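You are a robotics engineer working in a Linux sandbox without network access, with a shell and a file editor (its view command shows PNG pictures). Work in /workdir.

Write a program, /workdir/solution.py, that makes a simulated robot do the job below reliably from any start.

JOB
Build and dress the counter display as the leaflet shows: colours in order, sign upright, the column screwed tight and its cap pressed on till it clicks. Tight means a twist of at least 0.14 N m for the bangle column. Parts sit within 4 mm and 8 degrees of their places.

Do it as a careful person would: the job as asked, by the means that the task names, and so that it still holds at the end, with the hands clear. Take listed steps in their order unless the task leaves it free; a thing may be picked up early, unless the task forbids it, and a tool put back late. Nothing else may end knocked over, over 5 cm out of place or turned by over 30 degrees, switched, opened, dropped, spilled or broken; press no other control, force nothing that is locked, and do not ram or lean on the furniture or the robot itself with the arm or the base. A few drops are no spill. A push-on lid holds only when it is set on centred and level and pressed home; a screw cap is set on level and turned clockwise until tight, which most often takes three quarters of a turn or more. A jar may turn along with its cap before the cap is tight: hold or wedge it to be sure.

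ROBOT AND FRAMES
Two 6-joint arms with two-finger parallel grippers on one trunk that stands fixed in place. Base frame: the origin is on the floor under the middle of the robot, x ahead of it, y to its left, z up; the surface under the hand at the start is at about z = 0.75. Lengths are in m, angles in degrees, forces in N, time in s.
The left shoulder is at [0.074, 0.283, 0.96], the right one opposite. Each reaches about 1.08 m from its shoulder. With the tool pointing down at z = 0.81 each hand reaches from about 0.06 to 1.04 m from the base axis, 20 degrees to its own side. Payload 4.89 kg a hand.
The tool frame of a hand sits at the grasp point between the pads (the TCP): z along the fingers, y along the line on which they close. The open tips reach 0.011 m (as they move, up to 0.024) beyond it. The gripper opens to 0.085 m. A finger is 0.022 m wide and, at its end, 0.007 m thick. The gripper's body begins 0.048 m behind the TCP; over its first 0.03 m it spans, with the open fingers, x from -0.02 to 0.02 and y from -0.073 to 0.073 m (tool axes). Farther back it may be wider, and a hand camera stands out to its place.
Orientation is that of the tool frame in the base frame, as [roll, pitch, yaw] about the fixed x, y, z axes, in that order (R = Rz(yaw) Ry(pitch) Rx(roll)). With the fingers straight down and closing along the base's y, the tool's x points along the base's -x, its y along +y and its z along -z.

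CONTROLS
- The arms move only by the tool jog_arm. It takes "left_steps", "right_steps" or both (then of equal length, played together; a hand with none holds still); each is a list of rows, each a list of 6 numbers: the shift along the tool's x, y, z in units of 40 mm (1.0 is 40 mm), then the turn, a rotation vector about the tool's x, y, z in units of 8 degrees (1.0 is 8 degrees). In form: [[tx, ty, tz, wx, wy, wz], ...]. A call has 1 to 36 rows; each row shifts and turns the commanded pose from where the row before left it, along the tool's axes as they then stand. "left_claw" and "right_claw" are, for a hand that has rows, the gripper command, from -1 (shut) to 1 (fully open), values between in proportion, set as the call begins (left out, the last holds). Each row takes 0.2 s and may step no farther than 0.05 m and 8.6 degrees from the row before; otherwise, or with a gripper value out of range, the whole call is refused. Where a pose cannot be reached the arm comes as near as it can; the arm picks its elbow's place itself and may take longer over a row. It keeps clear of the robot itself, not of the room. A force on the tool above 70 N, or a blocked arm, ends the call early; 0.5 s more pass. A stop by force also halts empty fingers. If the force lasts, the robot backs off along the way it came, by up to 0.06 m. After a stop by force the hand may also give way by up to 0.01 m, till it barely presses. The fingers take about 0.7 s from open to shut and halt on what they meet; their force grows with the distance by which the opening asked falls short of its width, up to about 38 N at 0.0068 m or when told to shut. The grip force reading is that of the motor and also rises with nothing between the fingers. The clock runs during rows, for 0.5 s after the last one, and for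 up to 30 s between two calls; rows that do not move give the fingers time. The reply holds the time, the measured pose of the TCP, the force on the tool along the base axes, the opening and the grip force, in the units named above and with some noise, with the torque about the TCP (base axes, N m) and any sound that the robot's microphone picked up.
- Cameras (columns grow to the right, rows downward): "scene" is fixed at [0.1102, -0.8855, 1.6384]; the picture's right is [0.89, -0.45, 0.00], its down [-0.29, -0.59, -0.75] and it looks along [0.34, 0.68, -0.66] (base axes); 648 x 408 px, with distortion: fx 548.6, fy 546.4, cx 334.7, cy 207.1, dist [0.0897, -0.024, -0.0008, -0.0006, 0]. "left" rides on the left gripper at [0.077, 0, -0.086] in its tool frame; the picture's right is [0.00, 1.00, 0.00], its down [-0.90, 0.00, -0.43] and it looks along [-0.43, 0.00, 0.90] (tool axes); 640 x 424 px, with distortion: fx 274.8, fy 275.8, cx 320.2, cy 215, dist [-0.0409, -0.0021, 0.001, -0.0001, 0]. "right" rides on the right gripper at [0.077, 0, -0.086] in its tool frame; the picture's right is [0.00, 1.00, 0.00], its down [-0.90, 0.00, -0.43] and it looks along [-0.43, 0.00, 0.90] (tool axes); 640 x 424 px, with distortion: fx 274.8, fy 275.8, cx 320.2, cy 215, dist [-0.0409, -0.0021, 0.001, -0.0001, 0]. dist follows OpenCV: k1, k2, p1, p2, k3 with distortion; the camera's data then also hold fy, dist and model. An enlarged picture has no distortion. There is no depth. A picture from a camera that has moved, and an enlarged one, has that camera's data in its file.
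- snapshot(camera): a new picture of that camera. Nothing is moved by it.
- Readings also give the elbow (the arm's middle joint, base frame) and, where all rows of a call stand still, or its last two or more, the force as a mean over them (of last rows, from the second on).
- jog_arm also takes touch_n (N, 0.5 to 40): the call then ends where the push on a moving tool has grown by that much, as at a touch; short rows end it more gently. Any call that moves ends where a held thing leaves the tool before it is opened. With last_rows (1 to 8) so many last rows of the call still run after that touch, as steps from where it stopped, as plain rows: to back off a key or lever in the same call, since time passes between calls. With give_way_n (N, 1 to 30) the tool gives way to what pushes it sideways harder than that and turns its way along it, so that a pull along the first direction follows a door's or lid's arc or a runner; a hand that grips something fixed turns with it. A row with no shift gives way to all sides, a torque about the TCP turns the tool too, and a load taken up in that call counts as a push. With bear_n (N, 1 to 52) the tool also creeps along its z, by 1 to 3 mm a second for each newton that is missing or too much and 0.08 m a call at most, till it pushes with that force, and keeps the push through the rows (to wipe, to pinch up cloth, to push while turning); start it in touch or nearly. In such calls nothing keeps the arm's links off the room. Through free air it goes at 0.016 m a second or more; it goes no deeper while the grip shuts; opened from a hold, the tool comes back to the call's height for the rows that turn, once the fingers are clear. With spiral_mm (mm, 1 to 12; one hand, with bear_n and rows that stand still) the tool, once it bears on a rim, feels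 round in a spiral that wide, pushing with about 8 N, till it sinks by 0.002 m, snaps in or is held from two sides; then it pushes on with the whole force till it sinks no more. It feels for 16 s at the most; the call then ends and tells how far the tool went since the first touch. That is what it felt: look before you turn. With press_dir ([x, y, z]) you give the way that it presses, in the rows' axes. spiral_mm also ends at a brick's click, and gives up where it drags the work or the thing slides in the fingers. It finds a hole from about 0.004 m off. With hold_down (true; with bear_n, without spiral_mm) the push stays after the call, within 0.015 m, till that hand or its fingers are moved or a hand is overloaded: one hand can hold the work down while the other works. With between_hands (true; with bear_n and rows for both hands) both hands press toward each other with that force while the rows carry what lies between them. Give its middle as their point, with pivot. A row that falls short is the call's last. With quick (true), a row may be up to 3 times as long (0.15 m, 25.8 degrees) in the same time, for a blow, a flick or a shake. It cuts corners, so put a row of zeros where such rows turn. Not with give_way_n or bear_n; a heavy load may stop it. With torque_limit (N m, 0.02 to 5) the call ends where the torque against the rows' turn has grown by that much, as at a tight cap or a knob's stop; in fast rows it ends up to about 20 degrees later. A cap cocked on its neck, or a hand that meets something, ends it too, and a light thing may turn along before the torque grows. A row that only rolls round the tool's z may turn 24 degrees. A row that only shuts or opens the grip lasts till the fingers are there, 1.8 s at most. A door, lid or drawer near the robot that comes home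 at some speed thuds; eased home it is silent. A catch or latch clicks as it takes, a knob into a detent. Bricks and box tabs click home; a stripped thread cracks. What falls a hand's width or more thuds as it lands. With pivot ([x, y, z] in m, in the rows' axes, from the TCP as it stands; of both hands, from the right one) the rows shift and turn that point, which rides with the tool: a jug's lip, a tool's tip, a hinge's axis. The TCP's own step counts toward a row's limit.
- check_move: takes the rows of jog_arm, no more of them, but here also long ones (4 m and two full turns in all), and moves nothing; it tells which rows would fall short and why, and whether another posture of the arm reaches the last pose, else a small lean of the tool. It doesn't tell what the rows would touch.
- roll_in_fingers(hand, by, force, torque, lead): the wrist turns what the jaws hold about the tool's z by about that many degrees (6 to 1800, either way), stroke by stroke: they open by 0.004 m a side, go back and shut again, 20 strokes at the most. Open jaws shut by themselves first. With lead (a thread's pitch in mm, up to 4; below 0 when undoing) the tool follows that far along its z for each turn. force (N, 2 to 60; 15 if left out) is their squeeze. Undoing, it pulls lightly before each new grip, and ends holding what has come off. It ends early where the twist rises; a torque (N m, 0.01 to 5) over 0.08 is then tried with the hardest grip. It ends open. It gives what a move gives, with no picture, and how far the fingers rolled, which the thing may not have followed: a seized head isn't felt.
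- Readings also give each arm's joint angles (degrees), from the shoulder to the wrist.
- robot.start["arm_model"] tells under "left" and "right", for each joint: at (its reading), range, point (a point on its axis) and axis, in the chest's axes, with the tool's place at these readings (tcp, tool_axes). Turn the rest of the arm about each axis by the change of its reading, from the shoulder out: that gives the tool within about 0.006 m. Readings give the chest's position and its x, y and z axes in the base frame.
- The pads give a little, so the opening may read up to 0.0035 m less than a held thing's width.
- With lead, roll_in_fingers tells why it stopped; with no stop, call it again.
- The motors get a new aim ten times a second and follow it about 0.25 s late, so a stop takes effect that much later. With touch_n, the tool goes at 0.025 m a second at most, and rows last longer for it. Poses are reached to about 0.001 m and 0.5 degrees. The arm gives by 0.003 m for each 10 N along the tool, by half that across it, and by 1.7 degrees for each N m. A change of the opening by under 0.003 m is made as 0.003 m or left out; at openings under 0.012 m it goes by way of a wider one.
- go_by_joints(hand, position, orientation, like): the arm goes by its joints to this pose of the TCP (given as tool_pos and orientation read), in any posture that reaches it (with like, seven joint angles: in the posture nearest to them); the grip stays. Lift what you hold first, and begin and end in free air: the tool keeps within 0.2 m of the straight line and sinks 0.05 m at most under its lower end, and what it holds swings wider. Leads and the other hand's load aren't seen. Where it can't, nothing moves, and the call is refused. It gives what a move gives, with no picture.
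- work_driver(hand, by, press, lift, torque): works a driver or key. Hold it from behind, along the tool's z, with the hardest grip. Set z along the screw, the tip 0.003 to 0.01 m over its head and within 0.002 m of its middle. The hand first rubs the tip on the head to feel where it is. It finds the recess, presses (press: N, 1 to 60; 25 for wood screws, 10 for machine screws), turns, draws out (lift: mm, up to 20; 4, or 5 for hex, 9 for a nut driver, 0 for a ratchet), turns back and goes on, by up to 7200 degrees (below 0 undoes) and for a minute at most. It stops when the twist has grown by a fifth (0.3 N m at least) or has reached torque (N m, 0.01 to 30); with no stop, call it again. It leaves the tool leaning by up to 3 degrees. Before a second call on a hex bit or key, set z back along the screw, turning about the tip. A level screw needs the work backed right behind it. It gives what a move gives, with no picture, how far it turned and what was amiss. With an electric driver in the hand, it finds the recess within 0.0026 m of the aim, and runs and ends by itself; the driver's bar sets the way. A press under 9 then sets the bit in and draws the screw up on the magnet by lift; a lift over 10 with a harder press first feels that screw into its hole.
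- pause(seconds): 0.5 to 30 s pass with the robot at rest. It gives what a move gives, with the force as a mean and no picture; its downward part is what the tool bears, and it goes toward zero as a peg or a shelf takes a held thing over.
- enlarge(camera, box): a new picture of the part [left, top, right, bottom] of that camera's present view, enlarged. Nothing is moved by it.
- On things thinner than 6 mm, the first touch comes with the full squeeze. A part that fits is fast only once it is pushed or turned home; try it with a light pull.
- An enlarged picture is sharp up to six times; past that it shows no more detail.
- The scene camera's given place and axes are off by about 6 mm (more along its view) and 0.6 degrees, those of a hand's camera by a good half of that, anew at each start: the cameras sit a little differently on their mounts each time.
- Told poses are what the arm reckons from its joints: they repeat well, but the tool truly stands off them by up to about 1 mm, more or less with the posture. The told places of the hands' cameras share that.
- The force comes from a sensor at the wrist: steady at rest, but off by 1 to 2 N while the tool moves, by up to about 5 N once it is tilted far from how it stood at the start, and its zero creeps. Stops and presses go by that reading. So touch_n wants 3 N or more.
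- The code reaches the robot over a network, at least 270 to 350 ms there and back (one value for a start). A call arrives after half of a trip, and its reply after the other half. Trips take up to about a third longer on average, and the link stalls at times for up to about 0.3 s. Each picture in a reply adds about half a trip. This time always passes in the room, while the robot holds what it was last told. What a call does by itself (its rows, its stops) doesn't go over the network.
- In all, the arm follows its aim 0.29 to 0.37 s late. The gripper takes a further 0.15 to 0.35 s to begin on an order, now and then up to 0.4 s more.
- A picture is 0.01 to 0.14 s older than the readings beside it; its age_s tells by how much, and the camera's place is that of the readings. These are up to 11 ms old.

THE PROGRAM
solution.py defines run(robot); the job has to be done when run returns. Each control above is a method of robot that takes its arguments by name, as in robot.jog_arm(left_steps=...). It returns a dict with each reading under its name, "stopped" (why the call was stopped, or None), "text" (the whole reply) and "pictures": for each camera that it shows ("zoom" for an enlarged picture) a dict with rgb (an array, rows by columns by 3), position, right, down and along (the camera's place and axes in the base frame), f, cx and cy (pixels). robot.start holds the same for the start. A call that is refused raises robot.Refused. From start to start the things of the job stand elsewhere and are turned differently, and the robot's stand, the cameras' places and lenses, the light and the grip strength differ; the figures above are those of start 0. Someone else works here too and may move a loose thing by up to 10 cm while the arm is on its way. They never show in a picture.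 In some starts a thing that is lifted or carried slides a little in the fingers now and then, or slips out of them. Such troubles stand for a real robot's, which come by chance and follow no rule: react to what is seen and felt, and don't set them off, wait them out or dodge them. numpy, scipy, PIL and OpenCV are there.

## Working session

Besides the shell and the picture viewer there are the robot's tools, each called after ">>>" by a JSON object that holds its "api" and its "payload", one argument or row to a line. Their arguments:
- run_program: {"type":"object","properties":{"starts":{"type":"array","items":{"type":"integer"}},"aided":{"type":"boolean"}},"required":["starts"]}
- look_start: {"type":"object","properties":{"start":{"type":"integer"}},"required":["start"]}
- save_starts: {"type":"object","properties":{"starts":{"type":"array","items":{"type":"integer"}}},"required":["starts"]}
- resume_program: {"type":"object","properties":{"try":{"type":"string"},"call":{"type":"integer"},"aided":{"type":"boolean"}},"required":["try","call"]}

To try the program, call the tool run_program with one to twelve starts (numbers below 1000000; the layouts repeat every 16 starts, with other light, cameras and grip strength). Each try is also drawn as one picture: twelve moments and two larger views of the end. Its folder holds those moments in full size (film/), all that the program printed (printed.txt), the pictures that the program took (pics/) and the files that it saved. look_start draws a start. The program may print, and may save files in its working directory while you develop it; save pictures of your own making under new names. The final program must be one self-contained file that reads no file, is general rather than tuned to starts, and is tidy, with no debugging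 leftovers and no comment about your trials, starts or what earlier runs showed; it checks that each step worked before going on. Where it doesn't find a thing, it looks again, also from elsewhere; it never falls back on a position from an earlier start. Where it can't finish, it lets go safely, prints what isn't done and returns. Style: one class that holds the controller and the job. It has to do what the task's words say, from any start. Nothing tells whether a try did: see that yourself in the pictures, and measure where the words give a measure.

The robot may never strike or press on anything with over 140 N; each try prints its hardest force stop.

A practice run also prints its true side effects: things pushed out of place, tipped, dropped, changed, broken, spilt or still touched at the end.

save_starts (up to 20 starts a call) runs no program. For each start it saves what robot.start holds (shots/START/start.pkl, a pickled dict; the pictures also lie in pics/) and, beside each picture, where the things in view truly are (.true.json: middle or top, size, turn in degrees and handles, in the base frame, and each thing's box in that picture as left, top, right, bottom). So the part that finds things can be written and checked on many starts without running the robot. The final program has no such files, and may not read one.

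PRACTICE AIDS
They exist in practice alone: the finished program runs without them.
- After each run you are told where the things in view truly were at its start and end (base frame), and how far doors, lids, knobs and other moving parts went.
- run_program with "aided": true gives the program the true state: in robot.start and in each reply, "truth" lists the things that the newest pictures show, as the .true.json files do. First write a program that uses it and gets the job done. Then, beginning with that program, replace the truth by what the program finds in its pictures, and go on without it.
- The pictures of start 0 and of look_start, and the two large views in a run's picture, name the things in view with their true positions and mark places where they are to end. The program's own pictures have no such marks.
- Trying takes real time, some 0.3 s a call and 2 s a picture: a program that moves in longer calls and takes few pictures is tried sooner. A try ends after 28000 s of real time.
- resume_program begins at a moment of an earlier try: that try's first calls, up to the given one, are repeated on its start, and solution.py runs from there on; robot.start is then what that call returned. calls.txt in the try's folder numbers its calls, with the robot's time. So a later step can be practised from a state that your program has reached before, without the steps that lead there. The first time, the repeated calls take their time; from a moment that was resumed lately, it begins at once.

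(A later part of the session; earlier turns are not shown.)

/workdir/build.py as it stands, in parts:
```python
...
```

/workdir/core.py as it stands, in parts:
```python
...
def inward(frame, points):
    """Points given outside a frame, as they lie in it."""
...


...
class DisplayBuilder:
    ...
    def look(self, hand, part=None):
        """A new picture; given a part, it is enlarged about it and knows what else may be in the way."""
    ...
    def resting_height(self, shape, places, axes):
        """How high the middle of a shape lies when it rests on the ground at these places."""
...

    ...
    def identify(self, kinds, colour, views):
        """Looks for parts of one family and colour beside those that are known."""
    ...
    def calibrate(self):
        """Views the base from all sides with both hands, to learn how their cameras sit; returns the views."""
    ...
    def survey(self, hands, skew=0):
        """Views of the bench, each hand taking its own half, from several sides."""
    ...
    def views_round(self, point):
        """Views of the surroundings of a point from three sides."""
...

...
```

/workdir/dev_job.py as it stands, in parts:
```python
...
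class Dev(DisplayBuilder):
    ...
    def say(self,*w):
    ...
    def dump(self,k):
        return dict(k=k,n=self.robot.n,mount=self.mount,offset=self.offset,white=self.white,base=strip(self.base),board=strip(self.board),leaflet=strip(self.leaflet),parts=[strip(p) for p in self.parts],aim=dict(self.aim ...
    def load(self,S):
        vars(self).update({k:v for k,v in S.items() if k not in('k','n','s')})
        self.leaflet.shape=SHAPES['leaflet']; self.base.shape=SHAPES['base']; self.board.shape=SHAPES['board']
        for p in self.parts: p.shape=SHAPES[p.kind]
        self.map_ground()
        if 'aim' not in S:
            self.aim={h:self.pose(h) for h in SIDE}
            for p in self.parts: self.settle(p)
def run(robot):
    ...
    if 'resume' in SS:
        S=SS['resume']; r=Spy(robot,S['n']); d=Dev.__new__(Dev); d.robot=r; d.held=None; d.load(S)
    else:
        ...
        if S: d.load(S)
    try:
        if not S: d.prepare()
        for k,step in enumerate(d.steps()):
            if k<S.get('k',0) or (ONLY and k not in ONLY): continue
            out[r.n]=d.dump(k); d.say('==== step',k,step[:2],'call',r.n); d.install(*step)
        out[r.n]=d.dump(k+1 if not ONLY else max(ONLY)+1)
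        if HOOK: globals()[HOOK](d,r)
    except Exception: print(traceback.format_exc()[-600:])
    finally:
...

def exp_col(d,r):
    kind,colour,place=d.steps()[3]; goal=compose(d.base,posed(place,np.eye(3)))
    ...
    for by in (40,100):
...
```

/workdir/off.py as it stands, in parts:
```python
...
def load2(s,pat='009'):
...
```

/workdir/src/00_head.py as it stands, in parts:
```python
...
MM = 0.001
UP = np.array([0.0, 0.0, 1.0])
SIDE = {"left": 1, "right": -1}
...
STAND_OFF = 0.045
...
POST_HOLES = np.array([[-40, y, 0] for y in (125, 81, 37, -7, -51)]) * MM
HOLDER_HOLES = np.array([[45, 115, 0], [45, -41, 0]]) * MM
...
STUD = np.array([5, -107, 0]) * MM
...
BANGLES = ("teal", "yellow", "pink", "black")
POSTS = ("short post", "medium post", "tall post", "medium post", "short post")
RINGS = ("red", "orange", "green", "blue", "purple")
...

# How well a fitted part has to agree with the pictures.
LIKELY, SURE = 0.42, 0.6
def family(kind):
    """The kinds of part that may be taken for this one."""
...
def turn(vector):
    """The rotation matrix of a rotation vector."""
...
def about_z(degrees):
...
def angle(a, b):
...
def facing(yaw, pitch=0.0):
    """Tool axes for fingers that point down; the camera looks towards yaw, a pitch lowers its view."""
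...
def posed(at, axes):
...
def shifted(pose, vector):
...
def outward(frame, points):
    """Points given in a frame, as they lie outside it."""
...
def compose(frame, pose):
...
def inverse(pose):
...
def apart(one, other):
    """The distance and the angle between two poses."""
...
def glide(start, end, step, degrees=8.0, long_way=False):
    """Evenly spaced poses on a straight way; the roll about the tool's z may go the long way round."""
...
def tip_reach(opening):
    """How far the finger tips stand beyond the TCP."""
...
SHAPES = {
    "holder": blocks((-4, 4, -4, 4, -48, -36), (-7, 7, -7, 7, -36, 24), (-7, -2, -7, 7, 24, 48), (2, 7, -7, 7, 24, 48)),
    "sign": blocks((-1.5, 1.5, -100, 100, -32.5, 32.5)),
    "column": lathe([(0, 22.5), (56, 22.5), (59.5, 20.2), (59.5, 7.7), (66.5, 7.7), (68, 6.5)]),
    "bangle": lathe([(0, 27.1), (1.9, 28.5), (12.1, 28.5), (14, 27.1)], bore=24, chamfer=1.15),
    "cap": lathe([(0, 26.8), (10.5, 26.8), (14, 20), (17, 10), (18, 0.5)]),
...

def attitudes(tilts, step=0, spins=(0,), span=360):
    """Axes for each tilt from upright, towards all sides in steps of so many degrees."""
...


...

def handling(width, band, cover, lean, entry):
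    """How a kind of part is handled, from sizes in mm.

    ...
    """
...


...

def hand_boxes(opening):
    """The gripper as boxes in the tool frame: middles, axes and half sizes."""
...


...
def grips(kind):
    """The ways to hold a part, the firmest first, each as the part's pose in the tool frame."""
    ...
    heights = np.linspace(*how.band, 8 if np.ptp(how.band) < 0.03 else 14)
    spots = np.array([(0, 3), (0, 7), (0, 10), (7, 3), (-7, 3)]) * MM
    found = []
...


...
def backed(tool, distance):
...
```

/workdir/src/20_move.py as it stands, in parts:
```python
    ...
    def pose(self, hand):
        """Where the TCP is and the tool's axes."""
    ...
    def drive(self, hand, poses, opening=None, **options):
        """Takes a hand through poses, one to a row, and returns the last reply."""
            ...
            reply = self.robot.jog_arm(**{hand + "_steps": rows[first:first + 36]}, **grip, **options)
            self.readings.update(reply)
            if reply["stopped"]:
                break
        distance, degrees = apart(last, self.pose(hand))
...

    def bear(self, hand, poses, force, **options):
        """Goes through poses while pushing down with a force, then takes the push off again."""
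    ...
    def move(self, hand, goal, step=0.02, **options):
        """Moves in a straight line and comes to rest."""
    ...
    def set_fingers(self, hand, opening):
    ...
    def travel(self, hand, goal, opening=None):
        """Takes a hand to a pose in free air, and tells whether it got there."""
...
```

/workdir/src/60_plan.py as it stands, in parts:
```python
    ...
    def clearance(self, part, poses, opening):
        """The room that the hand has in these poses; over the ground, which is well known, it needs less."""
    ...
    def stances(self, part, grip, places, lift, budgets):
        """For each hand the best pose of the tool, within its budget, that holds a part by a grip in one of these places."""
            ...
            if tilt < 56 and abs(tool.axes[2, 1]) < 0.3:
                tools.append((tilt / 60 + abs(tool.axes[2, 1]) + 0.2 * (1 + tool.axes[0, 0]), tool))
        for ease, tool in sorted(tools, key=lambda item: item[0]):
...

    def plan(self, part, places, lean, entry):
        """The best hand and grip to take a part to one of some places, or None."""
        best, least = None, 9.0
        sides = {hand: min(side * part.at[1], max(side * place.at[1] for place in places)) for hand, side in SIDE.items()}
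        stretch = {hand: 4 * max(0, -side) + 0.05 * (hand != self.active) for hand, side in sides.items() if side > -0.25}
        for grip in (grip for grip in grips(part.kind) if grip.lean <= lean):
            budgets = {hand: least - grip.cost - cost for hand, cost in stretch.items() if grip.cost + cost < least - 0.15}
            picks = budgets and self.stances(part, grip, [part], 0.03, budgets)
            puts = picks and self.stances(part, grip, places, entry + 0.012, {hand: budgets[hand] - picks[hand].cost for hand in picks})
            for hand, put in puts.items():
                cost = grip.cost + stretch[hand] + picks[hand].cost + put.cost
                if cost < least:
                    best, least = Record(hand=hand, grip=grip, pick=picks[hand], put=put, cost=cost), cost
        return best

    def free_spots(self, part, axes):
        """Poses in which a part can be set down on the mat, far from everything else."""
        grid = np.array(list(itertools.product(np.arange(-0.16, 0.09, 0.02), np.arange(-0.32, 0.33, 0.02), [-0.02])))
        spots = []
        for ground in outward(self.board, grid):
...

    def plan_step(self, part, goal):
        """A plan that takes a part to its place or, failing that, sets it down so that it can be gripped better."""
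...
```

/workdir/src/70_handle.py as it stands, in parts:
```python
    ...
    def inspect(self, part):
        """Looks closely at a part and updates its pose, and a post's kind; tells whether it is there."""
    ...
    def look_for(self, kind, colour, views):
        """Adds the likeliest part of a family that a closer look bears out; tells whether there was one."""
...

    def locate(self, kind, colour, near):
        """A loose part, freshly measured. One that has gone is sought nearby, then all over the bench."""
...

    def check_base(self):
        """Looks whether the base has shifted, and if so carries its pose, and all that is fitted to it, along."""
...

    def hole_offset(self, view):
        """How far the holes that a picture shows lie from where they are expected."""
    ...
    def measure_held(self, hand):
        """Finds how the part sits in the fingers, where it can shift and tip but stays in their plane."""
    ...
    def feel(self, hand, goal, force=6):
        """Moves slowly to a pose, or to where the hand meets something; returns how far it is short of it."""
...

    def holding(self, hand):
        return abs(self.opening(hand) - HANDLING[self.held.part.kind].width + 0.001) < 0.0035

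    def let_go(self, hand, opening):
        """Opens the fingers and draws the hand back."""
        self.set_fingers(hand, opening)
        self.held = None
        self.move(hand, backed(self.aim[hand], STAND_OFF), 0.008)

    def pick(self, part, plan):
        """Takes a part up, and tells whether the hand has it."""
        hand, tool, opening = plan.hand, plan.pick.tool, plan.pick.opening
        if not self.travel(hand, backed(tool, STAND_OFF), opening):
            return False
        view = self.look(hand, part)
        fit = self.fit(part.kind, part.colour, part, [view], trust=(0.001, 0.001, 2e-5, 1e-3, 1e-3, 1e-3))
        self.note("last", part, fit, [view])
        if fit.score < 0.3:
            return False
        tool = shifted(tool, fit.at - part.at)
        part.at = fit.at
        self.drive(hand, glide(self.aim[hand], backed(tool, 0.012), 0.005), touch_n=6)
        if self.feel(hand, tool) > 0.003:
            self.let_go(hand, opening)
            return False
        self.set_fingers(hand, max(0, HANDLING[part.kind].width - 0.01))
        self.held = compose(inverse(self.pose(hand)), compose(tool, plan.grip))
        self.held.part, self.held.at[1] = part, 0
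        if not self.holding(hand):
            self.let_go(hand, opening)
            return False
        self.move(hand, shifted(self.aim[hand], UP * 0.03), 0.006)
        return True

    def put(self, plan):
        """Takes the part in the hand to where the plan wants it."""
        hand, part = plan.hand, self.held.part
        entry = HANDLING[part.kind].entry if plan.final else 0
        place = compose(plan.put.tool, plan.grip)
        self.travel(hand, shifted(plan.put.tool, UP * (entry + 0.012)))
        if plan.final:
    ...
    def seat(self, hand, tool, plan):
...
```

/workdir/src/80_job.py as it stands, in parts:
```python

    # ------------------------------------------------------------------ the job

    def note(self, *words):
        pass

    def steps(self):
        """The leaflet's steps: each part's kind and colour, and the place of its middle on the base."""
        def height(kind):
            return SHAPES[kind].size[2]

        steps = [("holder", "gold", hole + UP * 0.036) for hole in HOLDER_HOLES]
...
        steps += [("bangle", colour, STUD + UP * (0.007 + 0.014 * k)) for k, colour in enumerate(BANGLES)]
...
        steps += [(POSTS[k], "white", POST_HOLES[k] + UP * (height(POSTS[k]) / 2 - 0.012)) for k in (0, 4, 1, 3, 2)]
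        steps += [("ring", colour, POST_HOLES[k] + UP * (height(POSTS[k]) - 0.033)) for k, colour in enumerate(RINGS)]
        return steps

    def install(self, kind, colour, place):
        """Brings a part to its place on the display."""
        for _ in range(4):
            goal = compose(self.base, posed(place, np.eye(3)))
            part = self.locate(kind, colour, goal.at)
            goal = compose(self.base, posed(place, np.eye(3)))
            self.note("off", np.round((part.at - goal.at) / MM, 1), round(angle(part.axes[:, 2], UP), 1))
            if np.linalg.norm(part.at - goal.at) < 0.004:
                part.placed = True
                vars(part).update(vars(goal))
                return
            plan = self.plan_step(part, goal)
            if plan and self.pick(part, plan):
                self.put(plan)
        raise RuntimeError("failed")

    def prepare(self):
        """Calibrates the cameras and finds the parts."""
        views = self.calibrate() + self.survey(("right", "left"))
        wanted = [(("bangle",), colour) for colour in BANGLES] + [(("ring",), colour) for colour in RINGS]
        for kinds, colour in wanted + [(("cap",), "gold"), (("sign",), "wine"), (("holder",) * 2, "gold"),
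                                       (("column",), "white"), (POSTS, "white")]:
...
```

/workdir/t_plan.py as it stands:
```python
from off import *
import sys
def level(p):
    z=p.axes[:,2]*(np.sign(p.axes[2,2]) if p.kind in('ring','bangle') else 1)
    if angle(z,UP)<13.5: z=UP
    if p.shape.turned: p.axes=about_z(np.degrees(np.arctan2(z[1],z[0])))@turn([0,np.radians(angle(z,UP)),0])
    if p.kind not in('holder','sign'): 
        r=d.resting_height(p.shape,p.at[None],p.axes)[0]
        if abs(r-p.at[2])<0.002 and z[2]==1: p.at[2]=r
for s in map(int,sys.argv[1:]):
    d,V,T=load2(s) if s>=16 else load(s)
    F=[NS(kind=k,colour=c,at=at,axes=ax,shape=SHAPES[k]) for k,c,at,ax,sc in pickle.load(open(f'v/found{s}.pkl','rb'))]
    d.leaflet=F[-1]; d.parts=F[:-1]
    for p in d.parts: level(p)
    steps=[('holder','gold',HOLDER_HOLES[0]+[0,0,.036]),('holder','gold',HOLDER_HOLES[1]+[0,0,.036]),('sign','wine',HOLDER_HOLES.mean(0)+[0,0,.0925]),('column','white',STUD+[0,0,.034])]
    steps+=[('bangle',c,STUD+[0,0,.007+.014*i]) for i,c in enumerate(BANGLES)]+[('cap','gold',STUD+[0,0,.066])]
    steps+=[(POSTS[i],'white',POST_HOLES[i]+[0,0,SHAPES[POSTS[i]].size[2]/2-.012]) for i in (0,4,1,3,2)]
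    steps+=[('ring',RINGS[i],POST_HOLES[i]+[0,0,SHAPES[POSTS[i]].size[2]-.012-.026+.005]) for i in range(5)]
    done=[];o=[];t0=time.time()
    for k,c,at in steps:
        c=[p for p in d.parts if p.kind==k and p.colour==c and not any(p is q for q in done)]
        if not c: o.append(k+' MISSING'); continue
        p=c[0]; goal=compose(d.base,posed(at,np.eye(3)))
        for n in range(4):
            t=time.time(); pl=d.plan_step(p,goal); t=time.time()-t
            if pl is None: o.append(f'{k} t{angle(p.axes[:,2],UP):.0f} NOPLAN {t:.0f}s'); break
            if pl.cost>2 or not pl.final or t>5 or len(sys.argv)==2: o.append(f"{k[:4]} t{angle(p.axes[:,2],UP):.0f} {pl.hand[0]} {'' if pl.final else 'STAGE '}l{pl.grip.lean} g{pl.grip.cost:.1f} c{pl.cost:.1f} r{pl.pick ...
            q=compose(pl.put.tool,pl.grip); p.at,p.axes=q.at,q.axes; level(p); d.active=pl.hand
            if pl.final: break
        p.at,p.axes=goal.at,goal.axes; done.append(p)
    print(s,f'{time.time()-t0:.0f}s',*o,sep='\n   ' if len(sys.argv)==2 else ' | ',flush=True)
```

```bash
cd /workdir && python3 - <<'E'
p='src/70_handle.py'; s=open(p).read()
a=s.index("    def locate(self"); b=s.index("    def check_base(self")
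s=s[:a]+'''    def take_stock(self, views):
        """Finds all the parts that are still loose."""
        self.parts = [part for part in self.parts if part.placed]
        missing = [(step.kind, step.colour) for step in STEPS if step.part is None]
        for kind, colour in sorted({(family(kind), colour) for kind, colour in missing}, key=lambda group: (group[1] in ("gold", "white"), len(group[0]), group)):
            self.parts += self.identify([other for other, tint in missing if other in kind and tint == colour], colour, views)

    def locate(self, kind, colour, near):
        """A loose part, freshly measured. One that has gone is sought nearby, then all over the bench."""
        skews, tried = [0, 25], []
        while True:
            loose = [part for part in self.parts if part.kind in family(kind) and part.colour == colour
                     and not part.placed and not any(part is other for other in tried)]
            if loose:
                part = min(loose, key=lambda part: (part.kind != kind, np.linalg.norm(part.at - near)))
                if self.inspect(part):
                    tried.append(part)
                else:
                    self.parts = [other for other in self.parts if other is not part]
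                    if self.look_for(kind, colour, self.views_round(part.at)):
                        tried.append(self.parts[-1])
            elif not skews:
                raise RuntimeError(f"the {colour} {kind} is not to be found")
            elif self.look_for(kind, colour, self.survey(SIDE, skews.pop(0))):
                tried.append(self.parts[-1])
            if tried and tried[-1].kind == kind:
                return tried[-1]

'''+s[b:]
a=s.index("    def take_stock(self"); b=s.index("    def locate(self")
s=s[:a]+'''    def take_stock(self, views):
        """Finds all the parts that are still loose."""
        self.parts = [part for part in self.parts if part.placed]
        for kinds, colour in STOCK:
            missing = [step.kind for step in self.steps if step.kind in kinds and step.colour == colour and not step.part]
            self.parts += self.identify(missing, colour, views)

'''+s[b:]
a=s.index("    def holding(self")
s=s[:a]+'''    def holding(self, hand):
        width = HANDLING[self.held.part.kind].width
        return max(width - 0.0045, width / 2) < self.opening(hand) < width + 0.0025

    def let_go(self, hand, opening):
        """Opens the fingers and draws the hand back."""
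        self.set_fingers(hand, opening)
        self.held = None
        self.move(hand, backed(self.aim[hand], STAND_OFF), 0.008)

    def pick(self, part, plan):
        """Grips a part and lifts it, and tells whether it got so far."""
        hand, tool, opening = plan.hand, plan.pick.tool, plan.pick.opening
        if not self.travel(hand, backed(tool, STAND_OFF), opening):
            self.note("no way")
            return False
        view = self.look(hand, part)
        fit = self.fit(part.kind, part.colour, part, [view], trust=(0.001, 0.001, 2e-5, 1e-3, 1e-3, 1e-3))
        self.note("last", part, fit, [view])
        if fit.score < 0.3:
            return False
        tool = shifted(tool, fit.at - part.at)
        part.at = fit.at
        reply = self.drive(hand, glide(self.aim[hand], backed(tool, 0.012), 0.005), touch_n=6)
        if reply["stopped"] or self.feel(hand, tool) > 0.003:
            self.note("blocked")
            self.move(hand, backed(tool, STAND_OFF), 0.008)
            self.take_stock(self.survey(SIDE))
            return False
        self.set_fingers(hand, max(0, HANDLING[part.kind].width - 0.01))
        self.held = compose(inverse(self.pose(hand)), compose(tool, plan.grip))
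        self.held.part, self.held.at[1] = part, 0
        if not self.holding(hand):
            self.note("missed")
            self.let_go(hand, opening)
            return False
        self.move(hand, shifted(self.aim[hand], UP * 0.03), 0.006)
        return True

    def deliver(self, plan):
        """Sets the part in the hand where the plan wants it; if it will not go in, on a free spot of the mat."""
        hand, part = plan.hand, self.held.part
        for attempt in range(6):
            if attempt == 3:
                plan = self.plan_aside(part, [self.held], [hand]) or plan
            if not self.holding(hand) or self.lower(plan):
                break
            self.note("again")
            self.move(hand, shifted(self.aim[hand], UP * 0.015), 0.005)
        vars(part).update(vars(compose(self.pose(hand), self.held)))
        if not self.holding(hand):
            self.note("lost")
            self.let_go(hand, plan.put.opening)
            self.check_base()
            self.take_stock(self.survey(SIDE))
            return
        if plan.final and part.kind == "column":
            self.screw(hand)
        self.let_go(hand, plan.put.opening)
        if plan.final and part.kind == "cap":
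            self.press_cap(hand)
        if plan.final:
            self.check_base()

    def lower(self, plan):
        """Carries the part over its place and lets it down by feel; tells whether it went in."""
        hand, kind, place = plan.hand, self.held.part.kind, compose(plan.put.tool, plan.grip)
        if not (self.travel(hand, shifted(compose(place, inverse(self.held)), UP * (plan.entry + 0.012))) and self.holding(hand)):
            return False
        if plan.final:
            place = shifted(place, self.hole_offset(self.look(hand)))
        self.measure_held(hand)
        tool = compose(place, inverse(self.held))

        def entered():
            return self.pose(hand).at[2] - tool.at[2] < plan.entry - 0.002

        self.move(hand, shifted(tool, UP * (plan.entry + 0.004)), 0.004)
        self.feel(hand, shifted(tool, -UP * 0.003), 5)
        self.note("seat", np.round((self.pose(hand).at - tool.at) / MM, 1))
        if not plan.final:
            return True
        if not entered() and self.holding(hand):
            self.bear(hand, [self.aim[hand]] * 3, 12, spiral_mm=3)
            self.note("spiral", np.round((self.pose(hand).at - tool.at) / MM, 1))
        elif not plan.drop:
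            self.feel(hand, shifted(tool, -UP * 0.01), 12)
            self.note("push", np.round((self.pose(hand).at - tool.at) / MM, 1))
        return entered()

    def screw(self, hand):
        """Turns the column clockwise, in strokes that keep the hand off the sign, until it is tight."""
        part, width = self.held.part, HANDLING["column"].width
        at, yaws = outward(self.base, STUD + UP * 0.052), np.arange(130, -131, -5)
        runs, _ = ndimage.label([self.clearance(part, [posed(at, facing(yaw))], width + 0.01) > 0.006 for yaw in yaws])
        first, *_, last = yaws[runs == np.bincount(runs)[1:].argmax() + 1][:28]
        at[:2] = part.at[:2]
        for stroke in range(30):
            self.set_fingers(hand, width + 0.01)
            self.move(hand, posed(at, self.aim[hand].axes), 0.005)
            self.move(hand, posed(at, facing(first)))
            slack = self.readings[hand + "_moment"][2]
            self.set_fingers(hand, width - 0.01)
            if self.bear(hand, glide(self.aim[hand], posed(at, facing(last)), 0.01, 4), 5, torque_limit=0.12)["stopped"]:
                for _ in range(12):
                    self.move(hand, posed(self.aim[hand].at, self.aim[hand].axes @ about_z(2)))
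                    twist = self.readings[hand + "_moment"][2] - slack
                    if twist >= 0.22:
                        self.note("twist", stroke, round(twist, 2))
                        self.fastened.add("column")
                        return

    def press_cap(self, hand):
        """Presses on the middle of the cap with the shut fingers, harder each time, until it clicks."""
        top = posed(outward(self.base, STUD + UP * (0.081 + tip_reach(0))), self.aim[hand].axes)
        self.set_fingers(hand, 0)
        self.move(hand, shifted(top, UP * 0.005), 0.005)
        self.feel(hand, shifted(top, -UP * 0.008), 5)
        self.note("cap touch", np.round((self.pose(hand).at - top.at) / MM, 1))
        for force in (40, 52):
            if not self.clicked:
                self.bear(hand, [self.aim[hand]] * 10, force)
                self.note("cap", force, self.clicked, np.round((self.pose(hand).at - top.at) / MM, 1))
        self.move(hand, shifted(top, UP * 0.03), 0.008)
        if self.clicked:
            self.fastened.add("cap")
'''
open(p,'w').write(s)

p='src/20_move.py'; s=open(p).read()
s=s.replace('''            self.readings.update(reply)
''','''            self.readings.update(reply)
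            self.clicked |= "heard: snap" in reply["text"]
''')
open(p,'w').write(s)

p='src/10_class.py'; s=open(p).read()
s=s.replace('''        self.held = None
''','''        self.held = None
        self.steps = leaflet_steps()
        self.clicked, self.fastened, self.shunned = False, set(), []
''')
open(p,'w').write(s)

p='src/00_head.py'; s=open(p).read()
s=s.replace('''# How well a fitted''','''# The kinds and colours to look for, those that are hardest to mistake first.
STOCK = [(("bangle",), colour) for colour in BANGLES] + [(("ring",), colour) for colour in RINGS] + [
    (("cap",), "gold"), (("sign",), "wine"), (("holder",), "gold"), (("column",), "white"), (POSTS, "white")]

# How well a fitted''')
s=s.replace('''def attitudes(tilts''','''def leaflet_steps():
    """The leaflet's steps: each part's kind and colour, and the place of its middle on the base."""
    lengths = [SHAPES[kind].size[2] for kind in POSTS]
    steps = [("holder", "gold", hole + UP * 0.036) for hole in HOLDER_HOLES]
    steps += [("sign", "wine", HOLDER_HOLES.mean(0) + UP * 0.0945), ("column", "white", STUD + UP * 0.034)]
    steps += [("bangle", colour, STUD + UP * (0.007 + 0.014 * k)) for k, colour in enumerate(BANGLES)]
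    steps += [("cap", "gold", STUD + UP * 0.069)]
    steps += [(POSTS[k], "white", POST_HOLES[k] + UP * (lengths[k] / 2 - 0.012)) for k in (0, 4, 1, 3, 2)]
    steps += [("ring", colour, POST_HOLES[k] + UP * (lengths[k] - 0.033)) for k, colour in enumerate(RINGS)]
    return [Record(kind=kind, colour=colour, place=posed(at, np.eye(3)), part=None) for kind, colour, at in steps]


def attitudes(tilts''')
a=s.index("def handling("); b=s.index("def hand_boxes")
s=s[:a]+'''def handling(width, band, cover, lean, entry, drops):
    """How a kind of part is handled, from sizes in mm.

    The pads close to the width on a band of its axis and should cover so much of it. To be set in its place,
    the part is lowered by the entry, with the hand no more than the lean (in degrees) off its axis. It may be
    let go at any of the drops above its seat.
    """
    return Record(width=width * MM, band=np.array(band) * MM, cover=cover * MM, lean=lean, entry=entry * MM,
                  drops=np.array(drops) * MM)


HANDLING = {
    "holder": handling(14, (-36, 48), 28, 60, 12, [0]),
    "sign": handling(3, (-32, 32), 28, 0, 22, [0]),
    "column": handling(45, (-34, 22), 18, 0, 12, [0]),
    "bangle": handling(57, (-5, 5), 6, 0, 68, [3, 10]),
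    "cap": handling(53.6, (-9, 1.5), 6, 0, 9, [0]),
    "short post": handling(23, (-14, -1), 10, 60, 12, [0, 5]),
    "medium post": handling(23, (-21, 6), 18, 60, 12, [0, 5]),
    "tall post": handling(23, (-28, 13), 24, 60, 12, [0, 5]),
    "ring": handling(26, (-3.5, 3.5), 4, 45, 26, [1, 10]),
}


'''+s[b:]
s=s.replace("spots = np.array([(0, 3), (0, 7), (0, 10), (7, 3), (-7, 3)]) * MM","spots = np.array([(0, 3), (0, 7), (0, 10), (3.5, 3), (-3.5, 3), (7, 3), (-7, 3)]) * MM")
open(p,'w').write(s)

p='src/60_plan.py'; s=open(p).read()
s=s.replace('''                tools.append((tilt / 60 + abs(tool.axes[2, 1]) + 0.2 * (1 + tool.axes[0, 0]), tool))''','''                shun = sum(distance < 0.01 and degrees < 25 for distance, degrees in (apart(tool, bad) for bad in self.shunned))
                tools.append((tilt / 60 + abs(tool.axes[2, 1]) + 0.2 * (1 + tool.axes[0, 0]) + shun, tool))''')
a=s.index("    def plan(self"); b=s.index("    def free_spots")
s=s[:a]+'''    def plan(self, part, places, lean, entry):
        """The best hand and grip to take a part to one of some places, or None. What is held keeps its grip."""
        best, least = None, 9.0
        sides = {hand: min(side * part.at[1], max(side * place.at[1] for place in places)) for hand, side in SIDE.items()}
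        stretch = {hand: 4 * max(0, -side) + 0.05 * (hand != self.active) for hand, side in sides.items() if side > -0.25}
        if self.held:
            put = self.stances(part, self.held, places, entry + 0.012, {self.active: least}).get(self.active)
            return put and Record(hand=self.active, grip=posed(self.held.at, self.held.axes), put=put, entry=entry, cost=put.cost)
        for grip in (grip for grip in grips(part.kind) if grip.lean <= lean):
            budgets = {hand: least - grip.cost - cost for hand, cost in stretch.items() if grip.cost + cost < least - 0.15}
            picks = budgets and self.stances(part, grip, [part], 0.03, budgets)
            puts = picks and self.stances(part, grip, places, entry + 0.012, {hand: budgets[hand] - picks[hand].cost for hand in picks})
            for hand, put in puts.items():
                cost = grip.cost + stretch[hand] + picks[hand].cost + put.cost
                if cost < least:
                    best, least = Record(hand=hand, grip=grip, pick=picks[hand], put=put, entry=entry, cost=cost), cost
        return best

'''+s[b:]
a=s.index("    def plan_step")
s=s[:a]+'''    def plan_home(self, part, goal):
        """A plan that takes a part straight to its place, or None."""
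        how = HANDLING[part.kind]
        for drop in how.drops:
            plan = self.plan(part, [shifted(goal, UP * drop)], how.lean, how.entry - drop)
            if plan:
                return Record(**vars(plan), final=True, drop=drop)
        return None

    def plan_aside(self, part):
        """A plan that sets a part down on the mat, where it can be gripped better, or None."""
        tilts = {"column": (0, 90), "bangle": (0, 40), "cap": (0, 40), "ring": (0, 40)}.get(part.kind, (90,))
        for tilt, yaw in itertools.product(tilts, (180, 135, 225)):
            spots = (tilt or yaw == 180) and self.free_spots(part, about_z(yaw) @ turn([0.0, np.radians(tilt), 0.0]))
            plan = spots and self.plan(part, spots, 120, 0.0)
            if plan:
                return Record(**vars(plan), final=False)
        return None
'''
open(p,'w').write(s)
s=open('src/70_handle.py').read().replace("self.plan_aside(part, [self.held], [hand]) or plan","self.plan_aside(part) or plan")
open('src/70_handle.py','w').write(s)

open('src/80_job.py','w').write('''
    # ------------------------------------------------------------------ the job

    def note(self, *words):
        pass

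    def sits(self, part, step):
        """Whether a part is in the place of a step."""
        seen = compose(inverse(compose(self.base, step.place)), part)
        square = part.shape.turned or abs(seen.axes[0, 0]) > np.cos(np.radians(8))
        self.note("off", np.round(seen.at / MM, 1), round(angle(seen.axes[:, 2], UP), 1))
        return np.linalg.norm(seen.at) < 0.004 and angle(seen.axes[:, 2], UP) < 8 and square

    def install(self, step):
        """Brings a part to its place on the display, and sees that it is there."""
        self.clicked, self.shunned = False, []
        for _ in range(10):
            part = self.locate(step.kind, step.colour, outward(self.base, step.place.at))
            goal = compose(self.base, step.place)
            if self.sits(part, step) and (step.kind in self.fastened or step.kind not in ("column", "cap")):
                vars(part).update(vars(goal), placed=True)
                step.part = part
                return
            if step.kind in self.fastened:
                raise RuntimeError(f"the {step.kind} is fast but not in its place")
            plan = self.plan_home(part, goal) or self.plan_aside(part)
            self.note("plan", plan and (plan.hand, plan.final, plan.grip.lean, round(plan.grip.cost, 1), round(plan.cost, 1), round(plan.pick.room / MM), round(plan.put.room / MM)))
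            if plan is None:
                raise RuntimeError(f"the {step.colour} {step.kind} cannot be gripped where it lies")
            if self.pick(part, plan):
                self.deliver(plan)
            else:
                self.shunned.append(plan.pick.tool)
        raise RuntimeError(f"the {step.colour} {step.kind} does not go into its place")

    def prepare(self):
        """Calibrates the cameras and finds the parts."""
        self.take_stock(self.calibrate() + self.survey(("right", "left")))
''')

p='dev_job.py'; s=open(p).read()
s=s.replace("for k,step in enumerate(d.steps()):","for k,step in enumerate(d.steps):").replace("step[:2],'call',r.n); d.install(*step)","step.kind,step.colour,'call',r.n); d.install(step)")
s=s.replace("dict(k=k,n=self.robot.n,","dict(k=k,n=self.robot.n,fastened=set(self.fastened),done=[next((i for i,p in enumerate(self.parts) if p is t.part),None) for t in self.steps],")
s=s.replace("if k not in('k','n','s')})","if k not in('k','n','s','done')})\n        self.steps=leaflet_steps()\n        for t,i in zip(self.steps,S.get('done',[])): t.part=None if i is None else self.parts[i]")
s=s.replace("d.held=None; d.load(S)","d.held=None; d.clicked=False; d.shunned=[]; d.load(S)")
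s=s.replace("except Exception: print(traceback.format_exc()[-600:])","except Exception: d.say('FAIL',traceback.format_exc()[-600:]); VERBOSE or print(traceback.format_exc()[-200:])")
s=s[:s.index("def exp_col")]
open(p,'w').write(s)
open('t_plan.py','w').write('''from off import *
import sys
def level(p):
    z=p.axes[:,2]*(np.sign(p.axes[2,2]) if p.kind in('ring','bangle') else 1)
    if angle(z,UP)<13.5: z=UP
    if p.shape.turned: p.axes=about_z(np.degrees(np.arctan2(z[1],z[0])))@turn([0,np.radians(angle(z,UP)),0])
    if p.kind not in('holder','sign'): 
        r=d.resting_height(p.shape,p.at[None],p.axes)[0]
        if abs(r-p.at[2])<0.002 and z[2]==1: p.at[2]=r
for s in map(int,sys.argv[1:]):
    d,V,T=load2(s) if s>=16 else load(s)
    F=[NS(kind=k,colour=c,at=at,axes=ax,shape=SHAPES[k],placed=False) for k,c,at,ax,sc in pickle.load(open(f'v/found{s}.pkl','rb'))]
    d.leaflet=F[-1]; d.parts=F[:-1]
    for p in d.parts: level(p)
    o=[];t0=time.time()
    for st in d.steps:
        k=st.kind; c=[p for p in d.parts if p.kind==k and p.colour==st.colour and not p.placed]
        if not c: o.append(k+' MISSING'); continue
        p=c[0]; goal=compose(d.base,st.place)
        for n in range(4):
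            t=time.time(); pl=d.plan_home(p,goal) or d.plan_aside(p); t=time.time()-t
            if pl is None: o.append(f'{k} t{angle(p.axes[:,2],UP):.0f} NOPLAN {t:.0f}s'); break
            if pl.cost>3 or not pl.final or t>8 or len(sys.argv)==2: o.append(f"{k[:4]} t{angle(p.axes[:,2],UP):.0f} {pl.hand[0]} {'d%.0f'%(pl.drop*1e3) if pl.final else 'STAGE'} l{pl.grip.lean} g{pl.grip.cost:.1f} c{pl.cost:.1f} r{pl.pick.room*1e3:.0f}/{pl.put.room*1e3:.0f} {t:.0f}s"+(f' {pl.grip.at*1e3}' if len(sys.argv)==2 else ''))
            q=compose(pl.put.tool,pl.grip); p.at,p.axes=q.at,q.axes
            if not pl.final and k in('ring','bangle','cap'): p.axes=np.eye(3); p.at[2]=d.resting_height(p.shape,p.at[None],p.axes)[0]
            level(p); d.active=pl.hand
            if pl.final: break
        p.at,p.axes,p.placed=goal.at,goal.axes,True
    print(s,f'{time.time()-t0:.0f}s',*o,sep='\\n   ' if len(sys.argv)==2 else ' | ',flush=True)
''')
E
python3 build.py dev_job VERBOSE=False && export OMP_NUM_THREADS=1 OPENBLAS_NUM_THREADS=1 && (timeout 570 python3 t_plan.py 16 17 18 19 20 21 22 23 > v/p1.txt 2>&1 & timeout 570 python3 t_plan.py 8 9 10 11 12 13 14 15 > v/p2.txt 2>&1; wait; cat v/p1.txt v/p2.txt)
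```

```text
16 | 33s | colu t90 r STAGE l45 g0.8 c2.4 r12/12 2s | medi t111 l STAGE l90 g1.9 c2.7 r8/8 2s | medi t90 l d0 l45 g2.5 c4.8 r6/10 2s
17 | 24s | colu t91 r STAGE l45 g0.9 c2.5 r10/12 2s
18 | 76s | colu t90 r STAGE l45 g0.8 c2.4 r12/12 2s | bang t0 r STAGE l15 g0.9 c1.6 r7/7 10s | shor t0 l d0 l0 g1.2 c2.2 r5/12 13s | ring t51 l STAGE l75 g2.2 c3.4 r6/12 21s | ring t0 l d1 l15 g1.7 c2.7 r8/5 10s
19 | 45s | colu t90 r STAGE l45 g0.8 c2.5 r12/12 2s | shor t0 l d0 l0 g2.0 c2.3 r7/11 17s | tall t96 l STAGE l90 g2.4 c2.7 r12/12 7s | tall t90 l d0 l45 g2.1 c5.3 r4/4 3s | ring t55 l d1 l15 g1.0 c3.2 r5/5 2s | ring t88 l d1 l45 g2.2 c5.0 r9/3 2s
20 | 47s | colu t90 r STAGE l45 g0.8 c2.9 r7/12 4s | bang t20 r STAGE l30 g0.9 c2.2 r8/5 12s | medi t56 r d0 l45 g2.5 c4.9 r3/10 2s | tall t89 l STAGE l90 g2.4 c2.4 r12/12 6s | tall t90 l d0 l45 g2.8 c4.8 r12/6 3s
21 | 38s | colu t90 r STAGE l45 g1.7 c3.5 r9/12 5s | ring t88 l STAGE l75 g1.5 c2.5 r9/12 16s
22 | 22s | colu t90 r STAGE l45 g0.8 c2.4 r12/12 2s | shor t90 l STAGE l75 g1.6 c2.5 r10/12 4s | shor t90 r d5 l45 g1.9 c5.2 r4/8 6s | medi t111 l STAGE l90 g2.1 c2.9 r10/12 2s | medi t90 l d0 l45 g2.5 c4.8 r6/10 2s
23 | 77s | colu t91 r STAGE l90 g1.8 c2.0 r12/12 35s | colu t90 r STAGE l45 g0.8 c2.4 r12/12 2s | shor t0 l d0 l15 g1.5 c2.5 r8/8 16s | shor t0 l d0 l0 g0.7 c1.0 r12/8 14s
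8 | 74s | colu t90 r STAGE l45 g0.8 c2.7 r12/12 3s | bang t18 r STAGE l30 g0.9 c2.2 r11/5 11s | shor t0 l d0 l15 g1.5 c2.5 r11/8 13s | medi t100 l STAGE l90 g1.9 c2.3 r8/12 9s | medi t90 r d0 l45 g1.8 c5.0 r4/12 2s | medium post t79 NOPLAN 15s
9 | 38s | colu t89 r STAGE l45 g0.8 c2.4 r12/12 2s | bang t14 r STAGE l15 g0.9 c1.2 r12/7 9s | shor t0 l d0 l0 g0.7 c1.1 r12/8 8s | ring t45 l d1 l30 g0.8 c3.0 r5/5 2s | ring t52 l d1 l15 g1.4 c3.8 r6/5 3s
10 | 22s | colu t90 r STAGE l45 g0.8 c2.5 r12/12 2s | shor t0 l d0 l0 g0.7 c1.1 r8/8 8s | ring t48 l d1 l45 g2.1 c4.1 r7/5 3s
11 | 48s | colu t90 r STAGE l45 g0.8 c2.6 r8/12 3s | shor t73 l STAGE l105 g2.5 c4.8 r3/12 8s | shor t90 l STAGE l90 g1.6 c1.6 r12/12 5s | shor t90 l STAGE l90 g1.6 c1.6 r12/12 5s | shor t90 l STAGE l90 g1.6 c1.6 r12/12 5s | medi t90 l STAGE l90 g1.9 c2.3 r8/12 3s | medi t90 r d0 l45 g1.8 c5.1 r4/12 2s
12 | 22s | colu t91 r STAGE l45 g1.1 c3.5 r6/12 3s | shor t90 l STAGE l90 g1.6 c2.6 r12/12 4s | shor t90 r d5 l45 g1.9 c4.4 r4/8 5s
13 | 41s | colu t104 r STAGE l90 g1.8 c2.5 r12/12 8s | colu t90 r STAGE l45 g0.8 c2.5 r12/12 2s | bang t16 r STAGE l15 g1.1 c1.7 r11/8 8s | shor t71 l d0 l15 g1.9 c3.6 r9/12 2s | medi t89 l STAGE l90 g1.9 c2.3 r12/12 5s | medi t90 l d0 l45 g1.8 c4.5 r4/12 1s
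14 | 27s | colu t89 r STAGE l45 g0.8 c2.5 r7/12 2s | medi t57 r d0 l45 g2.5 c3.9 r6/10 2s
15 | 54s | colu t91 l STAGE l90 g1.8 c2.3 r12/12 8s | colu t90 r STAGE l45 g0.8 c2.4 r12/12 2s | bang t16 r STAGE l15 g0.9 c1.5 r11/7 9s | shor t103 l STAGE l90 g1.6 c2.5 r8/12 2s | shor t90 r STAGE l90 g1.6 c1.6 r12/12 4s | shor t90 r STAGE l90 g1.6 c1.6 r12/12 4s | shor t90 r STAGE l90 g1.6 c1.6 r12/12 4s | medi t90 l STAGE l90 g1.9 c2.6 r12/12 3s | medi t90 r d0 l45 g1.8 c4.8 r4/12 1s
```

```bash
cd /workdir && export OMP_NUM_THREADS=1 OPENBLAS_NUM_THREADS=1 && cat > t_x.py <<'E'
from off import *
import sys
s=int(sys.argv[1])
d,V,T=load2(s) if s>=16 else load(s)
F=[NS(kind=k,colour=c,at=at,axes=ax,shape=SHAPES[k],placed=False) for k,c,at,ax,sc in pickle.load(open(f'v/found{s}.pkl','rb'))]
d.leaflet=F[-1]; d.parts=F[:-1]
for st in d.steps[:9]:
    p=[p for p in d.parts if p.kind==st.kind and p.colour==st.colour and not p.placed][0]; vars(p).update(vars(compose(d.base,st.place)),placed=True)
print(d.base.at)
for p in d.parts:
    if p.kind in POSTS: print(p.kind,inward(d.base,p.at)*1e3,p.axes[:,2])
p=[p for p in d.parts if p.kind=='short post'][0]
G=[g for g in grips('short post') if 30<=g.lean<=60]
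for hole in (9,10):
  for drop in (0,.005,.007):
    goal=shifted(compose(d.base,d.steps[hole].place),UP*drop)
    print(hole,drop,[(g.lean,round(g.cost,1),''.join(h[0]+'%.1f'%v.cost for h,v in r.items())) for g in G if (r:=d.stances(p,g,[goal],.02,{'left':9,'right':9}))][:5])
for yaw in (180,135,225):
  for spot in d.free_spots(p,about_z(yaw)@turn([0,np.pi/2,0])):
    print(yaw,inward(d.base,spot.at)*1e3,[(g.lean,round(g.cost,1),''.join(h[0]+'%.1f'%v.cost for h,v in r.items())) for g in G if (r:=d.stances(p,g,[spot],.03,{'left':9,'right':9}))][:4])
E
python3 t_x.py 11; python3 t_x.py 8 | head -7
```

```text
[0.5445 0.0502 0.7816]
tall post [-33.9712 185.6781  20.885 ] [-0.0049  0.0066  1.    ]
short post [106.7258  11.9495   6.4014] [0.0082 0.0007 1.    ]
medium post [109.5767 260.5196  13.5445] [0.0037 0.0001 1.    ]
medium post [158.2724 169.1588 -20.3838] [ 0.9918  0.1278 -0.0016]
short post [-183.0384  328.1      -4.6456] [-0.2027 -0.9368  0.285 ]
9 0 [(30, np.float64(1.9), 'l1.5r1.5'), (30, np.float64(1.9), 'l1.4r1.4'), (30, np.float64(1.9), 'l0.6r0.6'), (30, np.float64(1.9), 'l0.7r0.7'), (45, np.float64(2.1), 'l1.0r1.0')]
9 0.005 [(30, np.float64(0.6), 'l0.9r0.9'), (30, np.float64(0.6), 'l0.8r0.8'), (30, np.float64(0.8), 'l0.8r0.8'), (30, np.float64(0.8), 'l0.6r0.6'), (45, np.float64(0.8), 'l2.0r2.0')]
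9 0.007 [(30, np.float64(0.6), 'l0.7r0.7'), (30, np.float64(0.6), 'l0.5r0.5'), (30, np.float64(0.6), 'l0.8r0.8'), (30, np.float64(0.6), 'l0.7r0.7'), (30, np.float64(0.6), 'l0.7r0.7')]
10 0 [(30, np.float64(1.9), 'l1.6r1.6'), (30, np.float64(1.9), 'l1.4r1.4'), (30, np.float64(1.9), 'l0.5r0.5'), (30, np.float64(1.9), 'l0.7r0.7'), (45, np.float64(2.1), 'l1.0r1.0')]
10 0.005 [(30, np.float64(0.6), 'l1.0r1.0'), (30, np.float64(0.6), 'l0.8r0.8'), (30, np.float64(0.8), 'l0.8r0.8'), (30, np.float64(0.8), 'l0.6r0.6'), (45, np.float64(0.8), 'l2.0r2.0')]
10 0.007 [(30, np.float64(0.6), 'l0.7r0.7'), (30, np.float64(0.6), 'l0.5r0.5'), (30, np.float64(0.6), 'l0.9r0.9'), (30, np.float64(0.6), 'l0.7r0.7'), (30, np.float64(0.6), 'l0.7r0.7')]
180 [  80.  -200.    -8.5] [(60, np.float64(1.2), 'l1.1r1.1'), (60, np.float64(1.2), 'l1.5r1.5'), (60, np.float64(1.2), 'l1.1r1.1'), (60, np.float64(1.2), 'l1.5r1.5')]
180 [-120.   100.    -8.5] [(45, np.float64(0.9), 'l1.7r1.7'), (45, np.float64(0.9), 'l1.5r1.5'), (45, np.float64(0.9), 'l1.5r1.5'), (45, np.float64(0.9), 'l1.7r1.7')]
180 [-120.  -100.    -8.5] [(45, np.float64(0.9), 'l1.7r1.7'), (45, np.float64(0.9), 'l1.5r1.5'), (45, np.float64(0.9), 'l1.5r1.5'), (45, np.float64(0.9), 'l1.7r1.7')]
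180 [  20.  -240.    -8.5] [(45, np.float64(0.9), 'l1.7r1.7'), (45, np.float64(0.9), 'l1.5r1.5'), (45, np.float64(0.9), 'l1.5r1.5'), (45, np.float64(0.9), 'l1.7r1.7')]
135 [  80.  -200.    -8.5] [(60, np.float64(3.2), 'l2.1r2.1'), (60, np.float64(3.3), 'l2.0r2.0')]
135 [-120.   100.    -8.5] [(45, np.float64(0.9), 'r1.7'), (45, np.float64(0.9), 'r1.5'), (45, np.float64(0.9), 'r1.5'), (45, np.float64(0.9), 'r1.7')]
135 [-120.  -100.    -8.5] [(45, np.float64(0.9), 'r1.7'), (45, np.float64(0.9), 'l1.5r1.5'), (45, np.float64(0.9), 'l1.5r1.5'), (45, np.float64(0.9), 'r1.7')]
135 [  20.  -240.    -8.5] [(45, np.float64(0.9), 'r1.9'), (60, np.float64(1.2), 'l1.2r1.2'), (60, np.float64(1.2), 'r1.4'), (60, np.float64(1.2), 'l1.2r1.2')]
225 [  80.  -200.    -8.5] [(45, np.float64(0.9), 'l1.7r1.7'), (45, np.float64(0.9), 'l1.5r1.5'), (45, np.float64(0.9), 'l1.5r1.5'), (45, np.float64(0.9), 'l1.7r1.7')]
225 [-120.   100.    -8.5] [(45, np.float64(0.9), 'l1.7'), (45, np.float64(0.9), 'l1.5r1.5'), (45, np.float64(0.9), 'l1.5r1.5'), (45, np.float64(0.9), 'l1.7')]
225 [-120.  -100.    -8.5] [(45, np.float64(0.9), 'l1.7r1.7'), (45, np.float64(0.9), 'l1.5r1.5'), (45, np.float64(0.9), 'l1.5r1.5'), (45, np.float64(0.9), 'l1.7r1.7')]
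225 [  20.  -240.    -8.5] [(45, np.float64(0.9), 'l1.7r1.7'), (45, np.float64(0.9), 'l1.5r1.5'), (45, np.float64(0.9), 'l1.5r1.5'), (45, np.float64(0.9), 'l1.7r1.7')]
[ 0.4952 -0.0501  0.782 ]
tall post [-114.937   151.846    20.6018] [ 0.0002 -0.0004  1.    ]
short post [103.7724  62.9043   6.4797] [ 0.0078 -0.0032  1.    ]
short post [125.0367 162.8717  -5.2551] [ 0.0013 -0.0036  1.    ]
medium post [-180.9991  336.6708   -2.7819] [ 0.0111  0.9855 -0.1694]
medium post [205.5617 108.4842 -16.5854] [-0.2463 -0.9514  0.1849]
9 0 [(30, np.float64(1.9), 'l1.5r1.5'), (30, np.float64(1.9), 'l1.4r1.4'), (30, np.float64(1.9), 'l0.5r0.5'), (30, np.float64(1.9), 'l0.7r0.7'), (45, np.float64(2.1), 'l0.9r0.9')]
```

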